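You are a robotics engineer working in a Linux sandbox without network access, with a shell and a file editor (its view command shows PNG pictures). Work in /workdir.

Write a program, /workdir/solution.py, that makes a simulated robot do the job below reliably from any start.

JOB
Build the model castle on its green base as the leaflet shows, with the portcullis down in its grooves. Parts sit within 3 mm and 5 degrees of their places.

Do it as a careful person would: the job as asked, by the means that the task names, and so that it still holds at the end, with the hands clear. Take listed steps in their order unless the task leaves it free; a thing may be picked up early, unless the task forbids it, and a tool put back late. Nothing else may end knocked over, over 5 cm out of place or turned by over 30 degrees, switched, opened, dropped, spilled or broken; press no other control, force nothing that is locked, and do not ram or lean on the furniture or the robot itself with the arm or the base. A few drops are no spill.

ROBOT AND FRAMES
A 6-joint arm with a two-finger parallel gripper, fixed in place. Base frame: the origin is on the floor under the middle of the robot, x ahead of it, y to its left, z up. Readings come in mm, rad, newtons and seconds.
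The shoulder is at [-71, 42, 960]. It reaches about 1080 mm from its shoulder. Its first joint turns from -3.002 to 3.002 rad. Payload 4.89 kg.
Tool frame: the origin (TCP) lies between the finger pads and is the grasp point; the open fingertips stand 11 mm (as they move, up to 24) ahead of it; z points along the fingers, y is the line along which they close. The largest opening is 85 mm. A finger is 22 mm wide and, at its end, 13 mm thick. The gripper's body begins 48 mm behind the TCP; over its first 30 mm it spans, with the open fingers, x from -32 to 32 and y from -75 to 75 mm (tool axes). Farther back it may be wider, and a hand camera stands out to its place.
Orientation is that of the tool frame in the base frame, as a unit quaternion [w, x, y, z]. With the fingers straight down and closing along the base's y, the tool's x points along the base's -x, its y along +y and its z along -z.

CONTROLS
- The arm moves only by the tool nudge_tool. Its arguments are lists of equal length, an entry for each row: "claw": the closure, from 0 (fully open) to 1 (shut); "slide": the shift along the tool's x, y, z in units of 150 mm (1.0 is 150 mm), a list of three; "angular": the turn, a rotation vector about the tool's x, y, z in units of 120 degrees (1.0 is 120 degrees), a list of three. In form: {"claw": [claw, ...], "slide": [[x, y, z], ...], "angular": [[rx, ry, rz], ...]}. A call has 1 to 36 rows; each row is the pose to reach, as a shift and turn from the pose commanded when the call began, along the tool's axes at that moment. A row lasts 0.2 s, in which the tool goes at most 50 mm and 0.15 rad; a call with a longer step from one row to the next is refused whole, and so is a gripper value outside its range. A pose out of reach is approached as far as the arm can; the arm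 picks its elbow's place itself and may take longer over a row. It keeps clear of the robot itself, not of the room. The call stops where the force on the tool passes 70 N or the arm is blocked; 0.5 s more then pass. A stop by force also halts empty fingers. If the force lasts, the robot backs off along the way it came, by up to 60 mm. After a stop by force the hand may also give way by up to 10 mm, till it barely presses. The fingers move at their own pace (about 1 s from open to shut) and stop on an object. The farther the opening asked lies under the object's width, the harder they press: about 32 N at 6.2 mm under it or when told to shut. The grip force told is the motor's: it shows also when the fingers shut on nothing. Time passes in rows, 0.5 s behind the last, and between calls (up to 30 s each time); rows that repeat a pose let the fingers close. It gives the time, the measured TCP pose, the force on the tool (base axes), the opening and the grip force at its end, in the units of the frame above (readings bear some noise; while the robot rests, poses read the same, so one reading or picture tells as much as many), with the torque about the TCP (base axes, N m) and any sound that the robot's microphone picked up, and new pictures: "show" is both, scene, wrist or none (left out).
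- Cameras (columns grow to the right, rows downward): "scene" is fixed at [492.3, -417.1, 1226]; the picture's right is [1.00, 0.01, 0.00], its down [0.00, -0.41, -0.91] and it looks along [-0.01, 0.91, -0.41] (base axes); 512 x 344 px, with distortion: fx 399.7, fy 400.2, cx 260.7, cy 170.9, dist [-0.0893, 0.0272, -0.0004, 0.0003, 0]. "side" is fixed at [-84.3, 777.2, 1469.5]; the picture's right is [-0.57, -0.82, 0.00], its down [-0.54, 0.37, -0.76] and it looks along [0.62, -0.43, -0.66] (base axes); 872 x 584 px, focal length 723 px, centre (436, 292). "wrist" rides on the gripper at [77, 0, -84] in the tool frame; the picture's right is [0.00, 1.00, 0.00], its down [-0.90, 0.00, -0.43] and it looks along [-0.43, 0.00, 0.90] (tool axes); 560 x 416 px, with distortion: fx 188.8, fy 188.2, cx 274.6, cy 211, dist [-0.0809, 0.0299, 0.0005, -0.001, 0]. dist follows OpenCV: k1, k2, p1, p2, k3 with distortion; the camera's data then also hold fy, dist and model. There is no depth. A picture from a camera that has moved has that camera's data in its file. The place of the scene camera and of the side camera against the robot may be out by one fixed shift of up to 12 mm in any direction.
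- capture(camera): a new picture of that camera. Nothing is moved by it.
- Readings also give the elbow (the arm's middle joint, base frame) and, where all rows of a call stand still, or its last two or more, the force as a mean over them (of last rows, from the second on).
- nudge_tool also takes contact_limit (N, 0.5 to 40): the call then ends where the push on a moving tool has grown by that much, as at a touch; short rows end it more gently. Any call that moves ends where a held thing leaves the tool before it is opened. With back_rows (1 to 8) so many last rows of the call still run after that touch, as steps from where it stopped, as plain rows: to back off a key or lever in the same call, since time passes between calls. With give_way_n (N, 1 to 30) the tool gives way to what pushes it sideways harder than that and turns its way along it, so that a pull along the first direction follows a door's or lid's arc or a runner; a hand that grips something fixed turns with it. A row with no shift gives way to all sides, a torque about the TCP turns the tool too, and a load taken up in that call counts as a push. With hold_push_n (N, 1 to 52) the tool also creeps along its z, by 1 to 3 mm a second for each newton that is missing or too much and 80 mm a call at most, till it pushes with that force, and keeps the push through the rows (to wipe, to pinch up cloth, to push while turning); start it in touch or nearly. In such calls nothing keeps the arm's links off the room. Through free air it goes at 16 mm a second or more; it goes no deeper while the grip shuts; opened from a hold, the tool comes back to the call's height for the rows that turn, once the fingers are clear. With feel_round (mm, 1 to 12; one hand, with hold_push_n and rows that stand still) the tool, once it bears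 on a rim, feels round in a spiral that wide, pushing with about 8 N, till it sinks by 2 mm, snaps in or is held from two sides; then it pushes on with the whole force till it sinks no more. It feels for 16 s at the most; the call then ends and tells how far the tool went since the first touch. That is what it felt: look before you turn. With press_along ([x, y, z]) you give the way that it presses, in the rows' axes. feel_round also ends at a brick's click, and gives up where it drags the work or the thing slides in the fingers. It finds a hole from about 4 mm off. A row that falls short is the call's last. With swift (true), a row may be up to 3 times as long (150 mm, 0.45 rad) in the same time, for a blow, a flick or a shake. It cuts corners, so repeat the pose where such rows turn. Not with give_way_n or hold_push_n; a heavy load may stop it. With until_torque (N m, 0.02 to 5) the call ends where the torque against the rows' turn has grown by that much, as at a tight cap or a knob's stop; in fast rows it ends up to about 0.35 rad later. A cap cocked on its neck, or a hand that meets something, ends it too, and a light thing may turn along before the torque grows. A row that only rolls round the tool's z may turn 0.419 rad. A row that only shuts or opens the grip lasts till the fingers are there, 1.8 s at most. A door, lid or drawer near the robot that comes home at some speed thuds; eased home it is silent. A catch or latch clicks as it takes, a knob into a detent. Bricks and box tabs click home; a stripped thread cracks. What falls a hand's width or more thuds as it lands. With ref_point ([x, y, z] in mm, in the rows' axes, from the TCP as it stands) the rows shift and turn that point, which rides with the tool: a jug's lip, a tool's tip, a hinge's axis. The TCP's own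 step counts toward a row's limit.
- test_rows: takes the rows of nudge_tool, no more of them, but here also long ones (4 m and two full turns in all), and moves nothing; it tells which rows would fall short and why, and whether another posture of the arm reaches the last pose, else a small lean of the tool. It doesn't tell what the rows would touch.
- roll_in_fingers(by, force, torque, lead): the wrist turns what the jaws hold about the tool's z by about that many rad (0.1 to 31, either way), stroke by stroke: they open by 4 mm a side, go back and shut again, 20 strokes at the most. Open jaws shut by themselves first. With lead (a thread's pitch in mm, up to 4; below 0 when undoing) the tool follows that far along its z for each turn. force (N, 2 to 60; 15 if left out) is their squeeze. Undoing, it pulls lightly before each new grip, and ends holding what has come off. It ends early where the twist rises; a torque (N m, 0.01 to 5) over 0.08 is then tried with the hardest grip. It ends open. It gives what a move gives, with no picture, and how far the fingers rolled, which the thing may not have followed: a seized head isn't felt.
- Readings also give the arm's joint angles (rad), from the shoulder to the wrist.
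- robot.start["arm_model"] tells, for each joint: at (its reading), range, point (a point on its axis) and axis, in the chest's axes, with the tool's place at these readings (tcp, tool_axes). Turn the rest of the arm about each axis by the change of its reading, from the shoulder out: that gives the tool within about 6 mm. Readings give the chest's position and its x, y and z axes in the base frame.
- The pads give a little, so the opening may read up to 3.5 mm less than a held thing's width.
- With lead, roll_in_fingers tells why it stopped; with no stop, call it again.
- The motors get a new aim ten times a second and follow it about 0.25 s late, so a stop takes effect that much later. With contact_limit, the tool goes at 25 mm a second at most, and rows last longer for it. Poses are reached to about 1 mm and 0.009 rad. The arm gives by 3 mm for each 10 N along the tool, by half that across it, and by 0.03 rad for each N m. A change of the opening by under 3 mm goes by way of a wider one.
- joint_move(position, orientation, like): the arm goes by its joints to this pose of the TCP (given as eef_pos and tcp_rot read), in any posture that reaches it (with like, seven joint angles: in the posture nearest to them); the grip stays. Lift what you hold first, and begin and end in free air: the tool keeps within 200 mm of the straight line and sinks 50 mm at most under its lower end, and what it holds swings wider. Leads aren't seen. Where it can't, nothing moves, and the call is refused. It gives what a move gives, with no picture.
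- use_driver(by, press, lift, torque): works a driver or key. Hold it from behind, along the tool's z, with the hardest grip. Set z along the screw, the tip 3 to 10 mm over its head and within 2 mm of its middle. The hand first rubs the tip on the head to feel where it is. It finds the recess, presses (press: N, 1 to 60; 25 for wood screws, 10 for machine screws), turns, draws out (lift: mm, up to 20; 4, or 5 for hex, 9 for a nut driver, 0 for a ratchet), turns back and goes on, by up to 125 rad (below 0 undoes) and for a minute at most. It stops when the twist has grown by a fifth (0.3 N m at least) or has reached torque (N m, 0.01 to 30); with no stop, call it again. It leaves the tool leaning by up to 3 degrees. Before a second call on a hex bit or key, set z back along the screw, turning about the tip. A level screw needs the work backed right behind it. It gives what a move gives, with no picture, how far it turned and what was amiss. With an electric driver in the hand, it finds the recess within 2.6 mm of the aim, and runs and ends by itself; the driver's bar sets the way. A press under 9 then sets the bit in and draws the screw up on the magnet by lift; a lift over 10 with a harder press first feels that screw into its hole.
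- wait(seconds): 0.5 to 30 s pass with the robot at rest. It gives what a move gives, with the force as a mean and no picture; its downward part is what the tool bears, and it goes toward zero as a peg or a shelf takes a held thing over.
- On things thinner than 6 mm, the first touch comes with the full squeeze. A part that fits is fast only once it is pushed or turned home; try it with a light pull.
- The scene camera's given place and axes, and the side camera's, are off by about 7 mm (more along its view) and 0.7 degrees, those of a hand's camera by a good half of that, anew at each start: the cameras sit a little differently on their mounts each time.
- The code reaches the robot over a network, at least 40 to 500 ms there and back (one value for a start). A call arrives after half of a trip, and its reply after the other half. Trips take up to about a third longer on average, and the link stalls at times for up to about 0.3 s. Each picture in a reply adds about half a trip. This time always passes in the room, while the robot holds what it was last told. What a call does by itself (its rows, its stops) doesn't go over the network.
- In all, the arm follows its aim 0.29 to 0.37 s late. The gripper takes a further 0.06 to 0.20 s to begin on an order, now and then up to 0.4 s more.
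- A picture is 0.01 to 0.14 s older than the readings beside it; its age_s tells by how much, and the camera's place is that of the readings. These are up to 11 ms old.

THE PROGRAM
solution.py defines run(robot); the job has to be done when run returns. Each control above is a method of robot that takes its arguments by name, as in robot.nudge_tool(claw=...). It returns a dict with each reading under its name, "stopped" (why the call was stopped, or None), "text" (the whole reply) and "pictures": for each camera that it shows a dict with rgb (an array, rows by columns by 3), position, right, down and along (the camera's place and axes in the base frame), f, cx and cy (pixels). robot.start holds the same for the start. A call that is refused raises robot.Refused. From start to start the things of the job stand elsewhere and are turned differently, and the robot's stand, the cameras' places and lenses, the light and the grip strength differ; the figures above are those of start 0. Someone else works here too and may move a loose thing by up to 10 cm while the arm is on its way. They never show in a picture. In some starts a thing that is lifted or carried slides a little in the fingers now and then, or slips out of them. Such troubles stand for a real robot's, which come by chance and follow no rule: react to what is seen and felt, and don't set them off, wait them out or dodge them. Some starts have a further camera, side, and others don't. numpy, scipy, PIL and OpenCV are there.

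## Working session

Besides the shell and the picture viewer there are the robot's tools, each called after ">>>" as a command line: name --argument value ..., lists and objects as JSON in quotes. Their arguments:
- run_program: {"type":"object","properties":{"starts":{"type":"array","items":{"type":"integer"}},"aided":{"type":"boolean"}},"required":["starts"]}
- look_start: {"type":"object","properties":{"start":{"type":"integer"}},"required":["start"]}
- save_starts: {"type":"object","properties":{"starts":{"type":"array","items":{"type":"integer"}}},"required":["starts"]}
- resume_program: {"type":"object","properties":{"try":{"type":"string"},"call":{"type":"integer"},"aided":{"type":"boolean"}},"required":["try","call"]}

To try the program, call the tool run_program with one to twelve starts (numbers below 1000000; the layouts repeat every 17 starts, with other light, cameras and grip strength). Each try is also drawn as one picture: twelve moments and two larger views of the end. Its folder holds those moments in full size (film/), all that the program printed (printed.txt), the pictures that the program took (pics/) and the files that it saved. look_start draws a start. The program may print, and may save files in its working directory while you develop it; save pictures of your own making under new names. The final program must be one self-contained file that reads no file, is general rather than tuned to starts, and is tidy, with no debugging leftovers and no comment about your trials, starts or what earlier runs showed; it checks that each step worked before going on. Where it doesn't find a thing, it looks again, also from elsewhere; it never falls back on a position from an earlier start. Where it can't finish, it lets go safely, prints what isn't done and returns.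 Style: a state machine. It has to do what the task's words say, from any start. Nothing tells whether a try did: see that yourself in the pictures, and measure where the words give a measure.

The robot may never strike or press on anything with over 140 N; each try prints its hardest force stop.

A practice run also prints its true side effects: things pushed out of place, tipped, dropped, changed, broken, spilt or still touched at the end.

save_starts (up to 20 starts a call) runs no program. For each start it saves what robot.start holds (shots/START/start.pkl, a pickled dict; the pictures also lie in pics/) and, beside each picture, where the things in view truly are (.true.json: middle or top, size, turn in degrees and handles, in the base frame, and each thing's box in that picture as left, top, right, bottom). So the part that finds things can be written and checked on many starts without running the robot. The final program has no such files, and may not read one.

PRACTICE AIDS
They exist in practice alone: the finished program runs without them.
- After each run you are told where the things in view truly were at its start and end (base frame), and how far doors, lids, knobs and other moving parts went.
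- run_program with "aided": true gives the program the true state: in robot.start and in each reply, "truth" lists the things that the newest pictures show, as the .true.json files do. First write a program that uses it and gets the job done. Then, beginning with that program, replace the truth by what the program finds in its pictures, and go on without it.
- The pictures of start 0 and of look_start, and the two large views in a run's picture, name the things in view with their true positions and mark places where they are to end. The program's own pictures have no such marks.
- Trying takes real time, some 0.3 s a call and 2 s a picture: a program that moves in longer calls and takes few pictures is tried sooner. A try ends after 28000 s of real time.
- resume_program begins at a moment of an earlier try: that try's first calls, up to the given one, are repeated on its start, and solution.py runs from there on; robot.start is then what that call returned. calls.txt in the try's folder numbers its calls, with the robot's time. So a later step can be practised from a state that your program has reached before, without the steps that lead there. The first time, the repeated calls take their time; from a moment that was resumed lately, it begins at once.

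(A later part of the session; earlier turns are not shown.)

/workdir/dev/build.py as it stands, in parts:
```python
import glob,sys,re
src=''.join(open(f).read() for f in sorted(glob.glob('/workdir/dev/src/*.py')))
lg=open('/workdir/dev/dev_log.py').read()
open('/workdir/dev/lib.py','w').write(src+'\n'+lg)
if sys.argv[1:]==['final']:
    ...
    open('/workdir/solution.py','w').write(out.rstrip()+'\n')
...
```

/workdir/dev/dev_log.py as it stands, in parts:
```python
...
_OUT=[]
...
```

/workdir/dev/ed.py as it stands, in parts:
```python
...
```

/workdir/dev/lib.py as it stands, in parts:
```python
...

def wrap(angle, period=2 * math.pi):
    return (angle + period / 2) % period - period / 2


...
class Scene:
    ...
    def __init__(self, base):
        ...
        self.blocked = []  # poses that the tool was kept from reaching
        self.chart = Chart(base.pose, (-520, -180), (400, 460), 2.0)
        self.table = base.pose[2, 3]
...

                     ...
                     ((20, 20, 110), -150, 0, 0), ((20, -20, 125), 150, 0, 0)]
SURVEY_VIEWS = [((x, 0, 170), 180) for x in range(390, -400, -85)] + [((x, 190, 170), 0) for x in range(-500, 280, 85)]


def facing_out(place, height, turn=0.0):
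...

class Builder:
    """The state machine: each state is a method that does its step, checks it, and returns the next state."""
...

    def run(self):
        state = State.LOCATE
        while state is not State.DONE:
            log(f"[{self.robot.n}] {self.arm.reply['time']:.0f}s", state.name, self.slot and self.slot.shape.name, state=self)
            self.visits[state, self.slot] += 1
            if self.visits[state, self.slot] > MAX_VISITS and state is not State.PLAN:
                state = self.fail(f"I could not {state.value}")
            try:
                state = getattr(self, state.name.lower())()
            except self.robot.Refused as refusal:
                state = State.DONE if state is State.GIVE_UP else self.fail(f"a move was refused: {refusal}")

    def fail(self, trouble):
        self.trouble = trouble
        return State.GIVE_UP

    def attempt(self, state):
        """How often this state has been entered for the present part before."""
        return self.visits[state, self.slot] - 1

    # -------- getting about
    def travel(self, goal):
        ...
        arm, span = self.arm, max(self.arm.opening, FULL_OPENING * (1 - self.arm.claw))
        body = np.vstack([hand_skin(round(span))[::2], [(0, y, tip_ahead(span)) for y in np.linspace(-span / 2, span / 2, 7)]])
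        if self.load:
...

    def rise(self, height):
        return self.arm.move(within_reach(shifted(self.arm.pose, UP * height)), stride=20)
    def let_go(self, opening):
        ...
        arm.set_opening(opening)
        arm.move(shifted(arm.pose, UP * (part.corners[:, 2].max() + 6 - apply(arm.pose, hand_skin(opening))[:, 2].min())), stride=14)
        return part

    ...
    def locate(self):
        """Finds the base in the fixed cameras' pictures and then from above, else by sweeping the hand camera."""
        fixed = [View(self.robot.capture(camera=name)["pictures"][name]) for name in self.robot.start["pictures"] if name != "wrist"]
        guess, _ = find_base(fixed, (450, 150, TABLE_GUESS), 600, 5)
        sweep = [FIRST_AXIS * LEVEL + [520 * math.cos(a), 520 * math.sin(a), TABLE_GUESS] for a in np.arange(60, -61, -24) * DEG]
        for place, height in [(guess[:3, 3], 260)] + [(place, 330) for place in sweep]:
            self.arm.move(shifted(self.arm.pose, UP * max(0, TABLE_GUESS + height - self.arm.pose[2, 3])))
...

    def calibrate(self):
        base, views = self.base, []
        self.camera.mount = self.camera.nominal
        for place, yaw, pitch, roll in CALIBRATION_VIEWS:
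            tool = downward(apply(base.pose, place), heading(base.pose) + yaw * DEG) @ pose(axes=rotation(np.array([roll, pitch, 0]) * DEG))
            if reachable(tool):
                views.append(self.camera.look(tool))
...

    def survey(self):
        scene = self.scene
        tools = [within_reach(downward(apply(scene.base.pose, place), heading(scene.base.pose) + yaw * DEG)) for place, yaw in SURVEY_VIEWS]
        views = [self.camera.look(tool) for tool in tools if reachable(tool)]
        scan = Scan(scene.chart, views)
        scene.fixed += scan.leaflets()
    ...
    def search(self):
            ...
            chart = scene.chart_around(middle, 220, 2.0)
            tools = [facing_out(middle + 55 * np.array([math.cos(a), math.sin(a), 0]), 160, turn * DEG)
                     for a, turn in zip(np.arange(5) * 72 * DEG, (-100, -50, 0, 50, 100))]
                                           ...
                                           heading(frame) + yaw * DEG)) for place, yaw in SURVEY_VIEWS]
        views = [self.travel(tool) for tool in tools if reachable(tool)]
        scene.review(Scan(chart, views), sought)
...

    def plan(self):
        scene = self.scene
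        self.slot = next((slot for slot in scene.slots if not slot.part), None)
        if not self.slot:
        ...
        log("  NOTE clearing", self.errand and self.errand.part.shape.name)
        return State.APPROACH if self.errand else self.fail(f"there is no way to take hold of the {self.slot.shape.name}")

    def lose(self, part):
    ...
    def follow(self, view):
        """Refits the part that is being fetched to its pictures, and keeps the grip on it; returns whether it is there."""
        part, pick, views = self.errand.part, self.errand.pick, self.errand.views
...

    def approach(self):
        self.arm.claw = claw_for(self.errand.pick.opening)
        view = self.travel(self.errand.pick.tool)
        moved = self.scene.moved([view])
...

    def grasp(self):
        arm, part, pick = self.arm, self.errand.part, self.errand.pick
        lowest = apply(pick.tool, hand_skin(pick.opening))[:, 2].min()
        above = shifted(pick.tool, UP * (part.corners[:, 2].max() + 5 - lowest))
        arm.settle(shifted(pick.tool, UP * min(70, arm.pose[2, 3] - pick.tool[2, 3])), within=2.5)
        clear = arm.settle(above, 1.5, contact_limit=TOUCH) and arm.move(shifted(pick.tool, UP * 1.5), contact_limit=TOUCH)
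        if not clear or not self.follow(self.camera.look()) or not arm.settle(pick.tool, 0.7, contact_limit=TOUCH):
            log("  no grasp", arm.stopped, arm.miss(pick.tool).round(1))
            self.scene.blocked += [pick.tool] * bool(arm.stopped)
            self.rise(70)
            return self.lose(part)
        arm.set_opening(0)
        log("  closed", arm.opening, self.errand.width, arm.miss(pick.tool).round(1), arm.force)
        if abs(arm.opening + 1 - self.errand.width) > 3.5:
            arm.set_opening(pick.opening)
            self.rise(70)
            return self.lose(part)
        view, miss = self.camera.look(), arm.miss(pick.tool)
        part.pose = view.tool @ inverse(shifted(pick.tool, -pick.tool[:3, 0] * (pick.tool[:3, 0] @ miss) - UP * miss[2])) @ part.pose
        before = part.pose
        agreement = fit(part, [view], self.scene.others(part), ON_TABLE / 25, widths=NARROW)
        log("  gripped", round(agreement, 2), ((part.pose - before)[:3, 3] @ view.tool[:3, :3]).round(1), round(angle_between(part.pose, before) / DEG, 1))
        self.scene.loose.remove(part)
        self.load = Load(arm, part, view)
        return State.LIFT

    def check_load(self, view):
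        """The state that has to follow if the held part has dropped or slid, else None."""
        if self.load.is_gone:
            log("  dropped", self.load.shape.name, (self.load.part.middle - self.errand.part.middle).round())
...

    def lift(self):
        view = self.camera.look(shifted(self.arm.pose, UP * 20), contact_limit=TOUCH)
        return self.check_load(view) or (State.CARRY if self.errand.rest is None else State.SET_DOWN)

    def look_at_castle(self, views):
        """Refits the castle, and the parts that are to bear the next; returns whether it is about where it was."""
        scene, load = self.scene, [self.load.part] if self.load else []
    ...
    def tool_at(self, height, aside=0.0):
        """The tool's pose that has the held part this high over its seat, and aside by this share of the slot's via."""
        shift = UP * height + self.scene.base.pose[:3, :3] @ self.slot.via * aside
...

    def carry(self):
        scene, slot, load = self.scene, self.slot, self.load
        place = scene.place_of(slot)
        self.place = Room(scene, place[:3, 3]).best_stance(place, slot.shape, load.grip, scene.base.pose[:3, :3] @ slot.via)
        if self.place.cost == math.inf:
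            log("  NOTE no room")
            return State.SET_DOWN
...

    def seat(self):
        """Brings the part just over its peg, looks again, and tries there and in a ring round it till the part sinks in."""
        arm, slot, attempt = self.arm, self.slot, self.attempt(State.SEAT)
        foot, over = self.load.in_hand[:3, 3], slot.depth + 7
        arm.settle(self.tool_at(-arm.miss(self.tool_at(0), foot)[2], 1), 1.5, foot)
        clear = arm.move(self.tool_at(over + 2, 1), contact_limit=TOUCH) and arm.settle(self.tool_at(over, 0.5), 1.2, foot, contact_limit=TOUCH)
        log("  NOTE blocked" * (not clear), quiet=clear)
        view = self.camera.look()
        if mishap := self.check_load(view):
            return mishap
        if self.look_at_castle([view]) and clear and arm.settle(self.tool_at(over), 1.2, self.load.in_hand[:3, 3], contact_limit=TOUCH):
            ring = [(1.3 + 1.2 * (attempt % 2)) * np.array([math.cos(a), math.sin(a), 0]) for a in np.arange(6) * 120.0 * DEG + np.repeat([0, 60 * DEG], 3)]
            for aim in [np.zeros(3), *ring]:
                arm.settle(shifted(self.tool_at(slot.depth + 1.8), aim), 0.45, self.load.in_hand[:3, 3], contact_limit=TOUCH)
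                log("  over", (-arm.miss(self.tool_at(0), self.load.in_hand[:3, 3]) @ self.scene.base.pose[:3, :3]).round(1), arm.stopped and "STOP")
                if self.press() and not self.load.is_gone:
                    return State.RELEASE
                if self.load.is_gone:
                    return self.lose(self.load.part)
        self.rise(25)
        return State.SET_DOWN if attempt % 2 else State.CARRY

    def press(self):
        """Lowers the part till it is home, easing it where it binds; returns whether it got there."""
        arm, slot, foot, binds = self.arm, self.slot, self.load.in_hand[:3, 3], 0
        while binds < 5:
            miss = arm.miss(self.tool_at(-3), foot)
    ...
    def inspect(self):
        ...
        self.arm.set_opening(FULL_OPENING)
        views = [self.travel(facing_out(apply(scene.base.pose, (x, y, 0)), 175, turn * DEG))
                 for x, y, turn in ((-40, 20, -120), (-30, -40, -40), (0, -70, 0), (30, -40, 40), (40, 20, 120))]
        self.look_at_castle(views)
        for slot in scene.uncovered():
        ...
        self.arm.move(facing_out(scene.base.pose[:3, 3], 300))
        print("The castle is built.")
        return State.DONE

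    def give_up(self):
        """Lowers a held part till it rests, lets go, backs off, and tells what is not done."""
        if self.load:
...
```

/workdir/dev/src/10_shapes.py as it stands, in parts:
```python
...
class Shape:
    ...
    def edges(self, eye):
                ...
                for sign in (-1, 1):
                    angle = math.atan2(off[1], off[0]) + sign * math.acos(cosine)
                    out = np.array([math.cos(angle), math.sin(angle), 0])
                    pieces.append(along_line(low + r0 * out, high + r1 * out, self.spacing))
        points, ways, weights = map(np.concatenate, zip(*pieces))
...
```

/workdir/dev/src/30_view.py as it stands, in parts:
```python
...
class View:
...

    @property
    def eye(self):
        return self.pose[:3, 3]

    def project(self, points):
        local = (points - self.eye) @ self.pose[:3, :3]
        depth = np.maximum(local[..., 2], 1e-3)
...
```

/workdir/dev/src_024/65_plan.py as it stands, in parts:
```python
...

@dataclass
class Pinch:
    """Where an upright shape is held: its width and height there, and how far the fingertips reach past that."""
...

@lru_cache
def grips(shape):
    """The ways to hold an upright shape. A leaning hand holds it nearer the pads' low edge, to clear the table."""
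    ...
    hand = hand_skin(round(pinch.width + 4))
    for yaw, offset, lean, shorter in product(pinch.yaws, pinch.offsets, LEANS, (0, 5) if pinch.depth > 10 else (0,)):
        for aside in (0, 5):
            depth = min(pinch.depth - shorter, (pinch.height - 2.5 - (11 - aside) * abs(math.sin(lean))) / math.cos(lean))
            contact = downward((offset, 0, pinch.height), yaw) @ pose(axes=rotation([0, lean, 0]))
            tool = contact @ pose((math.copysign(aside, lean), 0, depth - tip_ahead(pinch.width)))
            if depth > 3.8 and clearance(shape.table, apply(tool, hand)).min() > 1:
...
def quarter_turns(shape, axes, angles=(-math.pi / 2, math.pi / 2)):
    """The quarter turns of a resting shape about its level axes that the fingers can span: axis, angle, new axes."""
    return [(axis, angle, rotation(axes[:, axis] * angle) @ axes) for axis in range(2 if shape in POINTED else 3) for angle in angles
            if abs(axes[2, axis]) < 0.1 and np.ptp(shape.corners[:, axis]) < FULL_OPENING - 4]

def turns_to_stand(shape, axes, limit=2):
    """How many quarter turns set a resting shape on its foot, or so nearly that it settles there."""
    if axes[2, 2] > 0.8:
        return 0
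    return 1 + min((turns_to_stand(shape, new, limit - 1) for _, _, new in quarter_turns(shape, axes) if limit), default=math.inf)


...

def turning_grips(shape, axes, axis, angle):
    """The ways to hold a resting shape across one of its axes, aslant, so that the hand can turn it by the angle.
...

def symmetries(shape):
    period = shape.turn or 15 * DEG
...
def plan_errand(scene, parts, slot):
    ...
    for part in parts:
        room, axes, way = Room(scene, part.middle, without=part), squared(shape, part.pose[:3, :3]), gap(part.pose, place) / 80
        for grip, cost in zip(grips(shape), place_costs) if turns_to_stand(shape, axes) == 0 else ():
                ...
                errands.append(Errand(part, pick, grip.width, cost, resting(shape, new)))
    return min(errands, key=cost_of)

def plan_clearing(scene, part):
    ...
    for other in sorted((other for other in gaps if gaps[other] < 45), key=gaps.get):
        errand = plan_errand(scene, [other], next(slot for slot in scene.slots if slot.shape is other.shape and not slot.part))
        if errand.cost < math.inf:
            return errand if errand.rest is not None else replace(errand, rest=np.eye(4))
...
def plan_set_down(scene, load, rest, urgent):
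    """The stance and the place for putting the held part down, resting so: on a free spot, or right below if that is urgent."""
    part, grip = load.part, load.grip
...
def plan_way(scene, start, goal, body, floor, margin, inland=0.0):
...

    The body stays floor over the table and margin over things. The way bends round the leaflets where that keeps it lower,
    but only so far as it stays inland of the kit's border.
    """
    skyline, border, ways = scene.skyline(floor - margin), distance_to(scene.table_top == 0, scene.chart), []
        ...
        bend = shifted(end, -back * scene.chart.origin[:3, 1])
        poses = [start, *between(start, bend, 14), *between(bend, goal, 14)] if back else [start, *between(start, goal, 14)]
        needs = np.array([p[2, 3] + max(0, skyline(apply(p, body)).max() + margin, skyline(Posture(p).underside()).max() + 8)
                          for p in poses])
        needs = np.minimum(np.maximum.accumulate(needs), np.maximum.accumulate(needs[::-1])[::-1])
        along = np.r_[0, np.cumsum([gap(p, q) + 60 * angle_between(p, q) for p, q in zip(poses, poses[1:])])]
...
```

```bash
cd /workdir/dev; cat > tidy2.py <<'E'
from ed import *
sub('65','''    for yaw, offset, lean, shorter in product(pinch.yaws, pinch.offsets, LEANS, (0, 5) if pinch.depth > 10 else (0,)):
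        for aside in (0, 5):
            depth = min(pinch.depth - shorter, (pinch.height - 2.5 - (11 - aside) * abs(math.sin(lean))) / math.cos(lean))
''','''    for yaw, offset, lean, shorter in product(pinch.yaws, pinch.offsets, LEANS, (0, 5) if pinch.depth > 10 else (0,)):
        for aside in (0, 5):
            deepest = (pinch.height - 2.5 - (11 - aside) * abs(math.sin(lean))) / math.cos(lean)
            depth = min(pinch.depth - shorter, deepest)
''')
cut('65','    return [(axis, angle, rotation(axes[:, axis]','\n\ndef turns_to_stand','''    spans = np.ptp(shape.corners, axis=0)
    return [(axis, angle, rotation(axes[:, axis] * angle) @ axes) for axis in range(2 if shape in POINTED else 3)
            for angle in angles if abs(axes[2, axis]) < 0.1 and spans[axis] < FULL_OPENING - 4]
''')
sub('65','''    return 1 + min((turns_to_stand(shape, new, limit - 1) for _, _, new in quarter_turns(shape, axes) if limit), default=math.inf)
''','''    further = [turns_to_stand(shape, new, limit - 1) for _, _, new in quarter_turns(shape, axes) if limit]
    return 1 + min(further, default=math.inf)
''')
cut('65','def turning_grips','def symmetries','''def pad_cover(face, tips):
    """How fully a pad bears on a face, given by its points, for each place of the fingertip (both in x and z)."""
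    off = face - tips[:, None]
    return np.minimum(((abs(off[..., 0]) < 9.5) & (abs(off[..., 1] + 17) < 14)).sum(1) / min(len(face), 14), 1)


def turning_grips(shape, axes, axis, angle):
    """The ways to hold a resting shape across one of its axes, aslant, so that the hand can turn it by the angle.

    Those that are deep, near the middle and have the camera on top are preferred.
    """
    rests = [resting(shape, axes), resting(shape, rotation(axes[:, axis] * angle) @ axes)]
    low, high = shape.corners[:, axis].min(), shape.corners[:, axis].max()
    faces = [shape.skin[abs(shape.skin[:, axis] - end) < 1.5] for end in (low, high)]
    width, across = high - low, np.eye(3)[axis]
    length = max(np.diag(np.ptp(shape.corners, axis=0) * (1 - across)), key=sum)
    hand = hand_skin(round(width + 3)) - UP * tip_ahead(width)
    tips = np.array(list(product(np.arange(-shape.reach, shape.reach, 2.0), repeat=2)))
    for side, bias in product((-1, 1), np.array([-7, 0, 7] if angle else [-40, -20, 0, 20, 40]) * DEG):
        ahead = rotation(across * (bias - angle / 2)) @ -axes[2]
        frame = pose(shape.middle + across * ((low + high) / 2 - shape.middle[axis]),
                     np.c_[np.cross(side * across, ahead), side * across, ahead])
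        bare = 1 - np.minimum(*(pad_cover(apply(inverse(frame), face)[:, ::2], tips) for face in faces))
        lowest = np.minimum(*(apply(rest @ frame, hand)[:, 2].min() + tips @ (rest @ frame)[2, :3:2] for rest in rests))
        usable, taken = np.flatnonzero((bare < 0.75) & (lowest > 1.6)), set()
        awkward = 8 * abs(bias) + 3 * (axes[2] @ frame[:3, 0] < -0.3)
        for offset, depth in product((0, -0.17, 0.17, -0.35, 0.35), (10, -6)):
            misses = 4 * bare + np.linalg.norm(tips - [0, depth] - offset * length @ frame[:3, :3:2], axis=1) / 25
            for i in usable[np.argsort(misses[usable])[:40]]:
                tip = frame @ pose((tips[i, 0], 0, tips[i, 1]))
                if clearance(shape.hull, apply(tip, hand)).min() > 1:
                    if i not in taken:
                        cost = 4 * bare[i] + np.linalg.norm(tips[i] - [0, 10]) / 10 + awkward
                        yield Grip(tip @ pose(-UP * tip_ahead(width)), width, cost)
                    taken.add(i)
                    break


def righting_grips(shape, axes):
    """The grips that turn a fallen shape nearer to standing, best first, each with the axes that it then has."""
    pairs = [(grip, new) for axis, angle, new in quarter_turns(shape, axes)
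             if turns_to_stand(shape, new, 1) < turns_to_stand(shape, axes)
             for grip in turning_grips(shape, axes, axis, angle)]
    return sorted(pairs, key=lambda pair: pair[0].cost)


def lifting_grips(shape, axes):
    """The grips by which a fallen shape can be moved as it lies, each with its axes."""
    return [(grip, axes) for axis, _, _ in quarter_turns(shape, axes, [0])
            for grip in turning_grips(shape, axes, axis, 0)]


''')
# move Stance ahead of Room
s=open('src/65_plan.py').read()
i=s.index('@dataclass\nclass Stance'); j=s.index('@dataclass\nclass Errand'); blk=s[i:j]; s=s[:i]+s[j:]
k=s.index('@lru_cache\ndef grips'); s=s[:k]+blk+s[k:]; open('src/65_plan.py','w').write(s)
cut('65','''        room, axes, way = Room(scene, part.middle''','''    return min(errands, key=cost_of)''','''        room, way = Room(scene, part.middle, without=part), gap(part.pose, place) / 80
        axes = squared(shape, part.pose[:3, :3])
        if turns_to_stand(shape, axes):
            for grip, new in righting_grips(shape, axes) + lifting_grips(shape, axes):
                pick = room.stance(part.pose @ grip.tool, grip.width)
                cost = way + grip.cost + pick.cost + detour + DETOUR * turns_to_stand(shape, new)
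                errands.append(Errand(part, pick, grip.width, cost, resting(shape, new)))
            continue
        for grip, place_cost in zip(grips(shape), place_costs):
            cost = way + grip.cost + min(place_cost, detour)
            if cost < min(map(cost_of, errands)):
                pick, rest = room.best_stance(part.pose, shape, grip), np.eye(4) if place_cost > detour else None
                errands.append(Errand(part, pick, grip.width, cost + pick.cost, rest))
''')
sub('65','''        errand = plan_errand(scene, [other], next(slot for slot in scene.slots if slot.shape is other.shape and not slot.part))
''','''        slot = next(slot for slot in scene.slots if slot.shape is other.shape and not slot.part)
        errand = plan_errand(scene, [other], slot)
''')
sub('65','''"""The stance and the place for putting the held part down, resting so: on a free spot, or right below if that is urgent."""''',
'''"""The stance and the place for putting the held part down, resting so: on a free spot, if urgent a near one."""''')
sub('65','''    The body stays floor over the table and margin over things. The way bends round the leaflets where that keeps it lower,
    but only so far as it stays inland of the kit's border.
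''','''    The body stays floor over the table and margin over things. The way bends round the leaflets where that keeps it
    lower, but only so far as it stays inland of the kit's border.
''')
cut('65','''        poses = [start, *between(start, bend, 14)''','''        needs = np.minimum(np.maximum.acc''','''        poses = [start, *(between(start, bend, 14) + between(bend, goal, 14) if back else between(start, goal, 14))]
        rises = [max(0, skyline(apply(p, body)).max() + margin, skyline(Posture(p).underside()).max() + 8)
                 for p in poses]
        needs = np.array([p[2, 3] for p in poses]) + rises
''')
# ---- job
cut('70','    def run(self):','    def fail(self','''    def run(self):
        state = State.LOCATE
        while state is not State.DONE:
            log(f"[{self.robot.n}] {self.arm.reply['time']:.0f}s", state.name, self.slot and self.slot.shape.name, state=self)
            self.visits[state, self.slot] += 1
            if self.visits[state, self.slot] > MAX_VISITS and state is not State.PLAN:
                state = self.fail(f"I could not {state.value}")
            try:
                state = getattr(self, state.name.lower())()
            except (self.robot.Refused, ValueError) as error:
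                log(traceback.format_exc())
                state = State.DONE if state is State.GIVE_UP else self.fail(f"I could not {state.value} ({error})")
        self.report()

    def report(self):
        slots = self.scene.slots if self.scene else castle_plan()
        left = ", ".join(slot.shape.name for slot in slots if not slot.part) or "the last check"
        print(f"Stopped, since {self.trouble}. Not done: {left}." if self.trouble else "The castle is built.")

''')
cut('70','''        body = np.vstack([hand_skin(round(span))''','''    def rise(self''','''        tips = [(0, y, tip_ahead(span)) for y in np.linspace(-span / 2, span / 2, 7)]
        body = np.vstack([hand_skin(round(span))[::2], tips])
        if self.load:
            body = np.vstack([body, apply(self.load.in_hand, self.load.shape.skin[::3])])
            way, options = plan_way(self.scene, arm.pose, goal, body, 22, 25, inland=80), {"contact_limit": TOUCH}
        else:
            way, options = plan_way(self.scene, arm.pose, goal, body, 88, 16), {}
        climb = way[0][2, 3] - arm.pose[2, 3]
        if climb > 4 and not arm.move(shifted(arm.pose, UP * min(70, climb)), way[0], stride=25, **options):
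            return self.camera.look()
        return self.camera.look(*way[1:], stride=32, **options)

''')
sub('70','''        arm.move(shifted(arm.pose, UP * (part.corners[:, 2].max() + 6 - apply(arm.pose, hand_skin(opening))[:, 2].min())), stride=14)
''','''        arm.move(over(part, arm.pose, opening, 6), stride=14)
''')
sub('70','''class Builder:''','''def over(part, tool, opening, margin):
    """The tool's pose, raised till the hand is this far over the part."""
    return shifted(tool, UP * (part.top + margin - apply(tool, hand_skin(opening))[:, 2].min()))


def survey_poses(frame, shift=(0, 0, 0)):
    """The tool's poses for looking over the whole table round the frame of the base."""
    tools = (downward(apply(frame, np.add(place, shift)), heading(frame) + yaw * DEG) for place, yaw in SURVEY_VIEWS)
    return list(filter(reachable, map(within_reach, tools)))


class Builder:''')
sub('70','''SURVEY_VIEWS = [((x, 0, 170), 180) for x in range(390, -400, -85)] + [((x, 190, 170), 0) for x in range(-500, 280, 85)]
''','''SURVEY_VIEWS = [((x, 0, 170), 180) for x in range(390, -400, -85)] + [((x, 190, 170), 0) for x in range(-500, 280, 85)]
INSPECTION_VIEWS = [((-40, 20, 0), -120), ((-30, -40, 0), -40), ((0, -70, 0), 0), ((30, -40, 0), 40), ((40, 20, 0), 120)]
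''')
cut('70','''        fixed = [View(self.robot.capture''','''        for place, height in [(guess''','''        names = [name for name in self.robot.start["pictures"] if name != "wrist"]
        fixed = [View(self.robot.capture(camera=name)["pictures"][name]) for name in names]
        guess, _ = find_base(fixed, (450, 150, TABLE_GUESS), 600, 5)
        sweep = [FIRST_AXIS * LEVEL + 520 * bearing(a * DEG) + UP * TABLE_GUESS for a in range(60, -61, -24)]
''')
sub('00','''def wrap(angle''','''def bearing(angle):
    return np.array([math.cos(angle), math.sin(angle), 0.0])


def wrap(angle''')
sub('10','''                    angle = math.atan2(off[1], off[0]) + sign * math.acos(cosine)
                    out = np.array([math.cos(angle), math.sin(angle), 0])
''','''                    out = bearing(math.atan2(off[1], off[0]) + sign * math.acos(cosine))
''')
sub('70','''    def calibrate(self):
        base, views''','''    def calibrate(self):
        """Pictures the base from several sides, which gives the camera's mount and the base's exact pose."""
        base, views''')
sub('70','''            tool = downward(apply(base.pose, place), heading(base.pose) + yaw * DEG) @ pose(axes=rotation(np.array([roll, pitch, 0]) * DEG))
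''','''            lean = pose(axes=rotation(np.array([roll, pitch, 0]) * DEG))
            tool = downward(apply(base.pose, place), heading(base.pose) + yaw * DEG) @ lean
''')
cut('70','''    def survey(self):''','''        scan = Scan(scene.chart, views)''','''    def survey(self):
        """Looks over the table, and maps the leaflets, the parts and all else that stands there."""
        scene = self.scene
        views = [self.camera.look(tool) for tool in survey_poses(scene.frame)]
''')
sub('60','''        self.chart = Chart(base.pose, (-520''','''        self.frame = base.pose  # where the base stood at first
        self.chart = Chart(base.pose, (-520''')
cut('70','''            tools = [facing_out(middle + 55''','''        views = [self.travel(tool) for tool in tools''','''            tools = [facing_out(middle + 55 * bearing(72 * DEG * k), 160, 50 * DEG * (k - 2)) for k in range(5)]
        else:
            chart, tools = scene.chart, survey_poses(scene.frame, (-40 * (attempt % 2), 35 * (attempt % 3 - 1), 0))
''')
sub('70','''    def plan(self):
        scene''','''    def plan(self):
        """Takes the next open slot of the leaflet, and chooses a part and a grip for it."""
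        scene''')
sub('70','''        return State.APPROACH if self.errand else self.fail(f"there is no way to take hold of the {self.slot.shape.name}")
''','''        return State.APPROACH if self.errand else self.fail(f"I cannot get hold of the {self.slot.shape.name}")
''')
sub('70','''"""Refits the part that is being fetched to its pictures, and keeps the grip on it; returns whether it is there."""''','''"""Refits the part that is being fetched, and the grip on it, to a new view; returns whether it is there."""''')
sub('70','''    def approach(self):
''','''    def approach(self):
        """Goes over the part, and checks that it and its neighbours are still there."""
''')
cut('70','''    def grasp(self):''','''    def check_load''','''    def grasp(self):
        """Comes down round the part, looks again, and closes the fingers; their opening has to match the part."""
        arm, part, pick = self.arm, self.errand.part, self.errand.pick
        arm.settle(shifted(pick.tool, UP * min(70, arm.pose[2, 3] - pick.tool[2, 3])), within=2.5)
        ready = (arm.settle(over(part, pick.tool, pick.opening, 5), 1.5, contact_limit=TOUCH)
                 and arm.move(shifted(pick.tool, UP * 1.5), contact_limit=TOUCH)
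                 and self.follow(self.camera.look())
                 and arm.settle(pick.tool, 0.7, contact_limit=TOUCH))
        if not ready:
            log("  no grasp", arm.stopped, arm.miss(pick.tool).round(1))
            if arm.stopped:
                self.scene.blocked.append(pick.tool)
            self.rise(70)
            return self.lose(part)
        arm.set_opening(0)
        log("  closed", arm.opening, self.errand.width, arm.miss(pick.tool).round(1), arm.force)
        if abs(arm.opening + 1 - self.errand.width) > 3.5:
            arm.set_opening(pick.opening)
            self.rise(70)
            return self.lose(part)
        view, miss, sideways = self.camera.look(), arm.miss(pick.tool), pick.tool[:3, 0]
        centred = shifted(pick.tool, -sideways * (sideways @ miss) - UP * miss[2])
        part.pose = view.tool @ inverse(centred) @ part.pose
        fit(part, [view], self.scene.others(part), ON_TABLE / 25, widths=NARROW)
        self.scene.loose.remove(part)
        self.load = Load(arm, part, view)
        return State.LIFT

''')
sub('70','''    def lift(self):
''','''    def lift(self):
        """Raises the part a little, and checks that it has come along."""
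''')
sub('70','''"""Refits the castle, and the parts that are to bear the next; returns whether it is about where it was."""''','''"""Refits the castle to the views, and returns whether it is about where it was."""''')
sub('70','''"""The tool's pose that has the held part this high over its seat, and aside by this share of the slot's via."""''','''"""The tool's pose that has the held part this high over its seat, and aside by a share of the slot's via."""''')
cut('70','''    def carry(self):''','''        if self.place.cost == math.inf''','''    def carry(self):
        """Takes the part over its place, and checks on the part and the castle."""
        scene, slot, load = self.scene, self.slot, self.load
        place, via = scene.place_of(slot), scene.base.pose[:3, :3] @ slot.via
        self.place = Room(scene, place[:3, 3]).best_stance(place, slot.shape, load.grip, via)
''')
cut('70','''    def seat(self):''','''    def press(self''','''    def seat(self):
        """Brings the part just over its peg, looks again, and tries there and in a ring round it till it sinks in."""
        arm, load, depth, attempt = self.arm, self.load, self.slot.depth, self.attempt(State.SEAT)
        arm.settle(self.tool_at(-arm.miss(self.tool_at(0), load.foot)[2], 1), 1.5, load.foot)
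        clear = (arm.move(self.tool_at(depth + 9, 1), contact_limit=TOUCH)
                 and arm.settle(self.tool_at(depth + 7, 0.5), 1.2, load.foot, contact_limit=TOUCH))
        log("  NOTE blocked" * (not clear), quiet=clear)
        view = self.camera.look()
        if mishap := self.check_load(view):
            return mishap
        if self.look_at_castle([view]) and clear \\
                and arm.settle(self.tool_at(depth + 7), 1.2, load.foot, contact_limit=TOUCH):
            ring = [(2.5 if attempt % 2 else 1.3) * bearing(a * DEG) for a in (0, 120, 240, 60, 180, 300)]
            for aim in [np.zeros(3), *ring]:
                arm.settle(shifted(self.tool_at(depth + 1.8), aim), 0.45, load.foot, contact_limit=TOUCH)
                log("  over", (-arm.miss(self.tool_at(0), load.foot) @ self.scene.base.pose[:3, :3]).round(1), arm.stopped and "STOP")
                is_home = self.press()
                if load.is_gone:
                    return self.lose(load.part)
                if is_home:
                    return State.RELEASE
        self.rise(25)
        return State.SET_DOWN if attempt % 2 else State.CARRY

''')
sub('70','self.load.in_hand[:3, 3], 0\n','self.load.foot, 0\n')
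sub('45','''    @property
    def grip(self):''','''    @property
    def foot(self):
        return self.in_hand[:3, 3]

    @property
    def grip(self):''')
sub('70','''            free = arm.move(shifted(arm.pose, aside + UP * max(miss[2], -12)), stride=4, contact_limit=TOUCH + binds) \\
                and arm.force[2] < TOUCH + binds
''','''            step, limit = aside + UP * max(miss[2], -12), TOUCH + binds
            free = arm.move(shifted(arm.pose, step), stride=4, contact_limit=limit) and arm.force[2] < limit
''')
sub('70','''        views = [self.travel(facing_out(apply(scene.base.pose, (x, y, 0)), 175, turn * DEG))
                 for x, y, turn in ((-40, 20, -120), (-30, -40, -40), (0, -70, 0), (30, -40, 40), (40, 20, 120))]
''','''        views = [self.travel(facing_out(apply(scene.base.pose, place), 175, turn * DEG))
                 for place, turn in INSPECTION_VIEWS]
''')
sub('70','''        print("The castle is built.")
        return State.DONE

    def give_up''','''        return State.DONE

    def give_up''')
cut('70','''        """Lowers a held part till it rests''','''        return State.DONE


def run''','''        """Puts a held part down, lets go and backs off."""
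        if self.load:
            self.set_down()
        if self.load:
            height = self.load.part.bottom - self.scene.table
            self.arm.move(shifted(self.arm.pose, -UP * (height + 2)), contact_limit=TOUCH)
            self.let_go(min(FULL_OPENING, round(self.load.width + 12)))
        self.rise(max(0, TABLE_GUESS + 280 - self.arm.pose[2, 3]))
''')
E
python3 tidy2.py && python3 build.py; for f in src/*.py; do awk -v f=$(basename $f | cut -c1-2) 'length>120 && $0 !~ /^ *log\(/ {print f":"FNR" ("length") "$0}' $f; done; grep -n "corners\[:, 2\]" src/*.py
```

```text
70:28 (121) INSPECTION_VIEWS = [((-40, 20, 0), -120), ((-30, -40, 0), -40), ((0, -70, 0), 0), ((30, -40, 0), 40), ((40, 20, 0), 120)]
src/10_shapes.py:75:        self.height = self.corners[:, 2].max()
src/30_view.py:83:        return self.corners[:, 2].min()
src/30_view.py:87:        return self.corners[:, 2].max()
```

```bash
cd /workdir/dev; python3 - <<'E'
from ed import *
sub('70','''INSPECTION_VIEWS = [((-40, 20, 0), -120), ((-30, -40, 0), -40), ((0, -70, 0), 0), ((30, -40, 0), 40), ((40, 20, 0), 120)]
''','''# Views of the castle: where in the base's frame, and how far the hand is turned from facing away from the robot.
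CHECK_VIEWS = [((-40, 20, 0), -120), ((-30, -40, 0), -40), ((0, -70, 0), 0), ((30, -40, 0), 40), ((40, 20, 0), 120)]
''')
sub('70','''SURVEY_VIEWS = [''','''# Views of the table: where in the base's frame, and the hand's yaw.
SURVEY_VIEWS = [''')
sub('70','INSPECTION_VIEWS]','CHECK_VIEWS]')
E
python3 build.py; cat src_024/*.py dev_log.py > lib_old.py
cat > t68.py <<'E'
import lib_old as O, lib as N, numpy as np, pickle, glob, sys, time
from PIL import Image
O._OUT.extend([open('/tmp/o.txt','w'),open('/tmp/o2.txt','w')]); N._OUT.extend([open('/tmp/n.txt','w'),open('/tmp/n2.txt','w')])
for k,v in vars(O).items():
    if isinstance(v,O.Shape):
        w=getattr(N,k); assert np.allclose(v.skin,w.skin) and np.allclose(v.corners,w.corners) and np.allclose(v.skin_normal,w.skin_normal),k
        if v in O.FALLS:
            for r in O.rests_of(v)[1:]:
                a=O.righting_grips(v,r[:3,:3]); b=N.righting_grips(w,r[:3,:3])
                assert len(a)==len(b),k
                assert np.allclose([g.cost for g,_ in a],[g.cost for g,_ in b]),k
                assert np.allclose(sum(g.tool for g,_ in a),sum(g.tool for g,_ in b)),k
            assert np.allclose([g.tool for g in O.grips(v)],[g.tool for g in N.grips(w)])
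assert np.allclose(O.hand_skin(40),N.hand_skin(40))
print('static ok',flush=True)
d='/workdir/runs/018_start107'; calls,_=pickle.load(open(d+'/calls.pkl','rb'))
files={c:iter(sorted(glob.glob(d+f'/pics/*_{c}.png'),key=lambda f:int(f.split('/')[-1].split('_')[0]))) for c in('wrist','scene','side')}
for c in calls:
    for k,p in c[2]['pictures'].items(): p['rgb']=np.array(Image.open(next(files[k])).convert('RGB'))
class Fake:
    Refused=KeyError
    def __init__(s): s.start=calls[0][2]; s.n=0; s.out=[]; s.truth=None
    def __getattr__(s,name):
        def call(**kw):
            s.n+=1; s.out.append(kw)
            if s.n>int(sys.argv[1]) or calls[s.n][0]!=name or (kw.get('show')=='wrist' and 'wrist' not in calls[s.n][2]['pictures']): raise StopIteration
            return calls[s.n][2]
        return call
outs=[]
for M in (O,N):
    f=Fake()
    try: M.Builder(f).run()
    except (StopIteration,RuntimeError): pass
    outs.append(f.out); print(f.n,flush=True)
print(max(np.abs(np.array(a['slide'])-b['slide']).max()*150 for a,b in zip(*outs) if 'slide' in a))
E
timeout 550 python3 t68.py 140; diff /tmp/o.txt /tmp/n.txt | head -20
```

```text
static okTraceback (most recent call last):
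  File "/workdir/dev/t68.py", line 19, in <module>
    for k,p in c[2]['pictures'].items(): p['rgb']=np.array(Image.open(next(files[k])).convert('RGB'))
                                                                      ~~~~^^^^^^^^^^
StopIteration
```

```bash
cd /workdir/dev; ls /workdir/runs/018_start107/pics | head -12; python3 - <<'E'
import pickle
calls,_=pickle.load(open('/workdir/runs/018_start107/calls.pkl','rb'))
for c in calls[:6]: print(c[0],list(c[2]['pictures']))
E
```

```text
start ['scene', 'wrist', 'side']
capture ['scene']
capture ['side']
nudge_tool []
nudge_tool ['wrist']
nudge_tool ['wrist']ls: cannot access '/workdir/runs/018_start107/pics': No such file or directory
```

```bash
cd /workdir/dev; df -h /workdir | tail -1; du -sh /workdir/runs; sed -i "s/018_start107/023_start215/" t68.py; timeout 550 python3 t68.py 140; diff /tmp/o.txt /tmp/n.txt | head -20; wc -l /tmp/o.txt
```

```text
/dev/vda        252G  3.4G   78G   5% /
1.9G	/workdir/runs
static ok
44
44
1.0952225695110007e-05
14d13
<   gripped 0.88 [-0.1 -0.1 -0. ] 0.2
17 /tmp/o.txt
```

```bash
cd /workdir/dev; python3 build.py -; rm -rf src_024; cp -r src src_024
```

```text
(no output)
```

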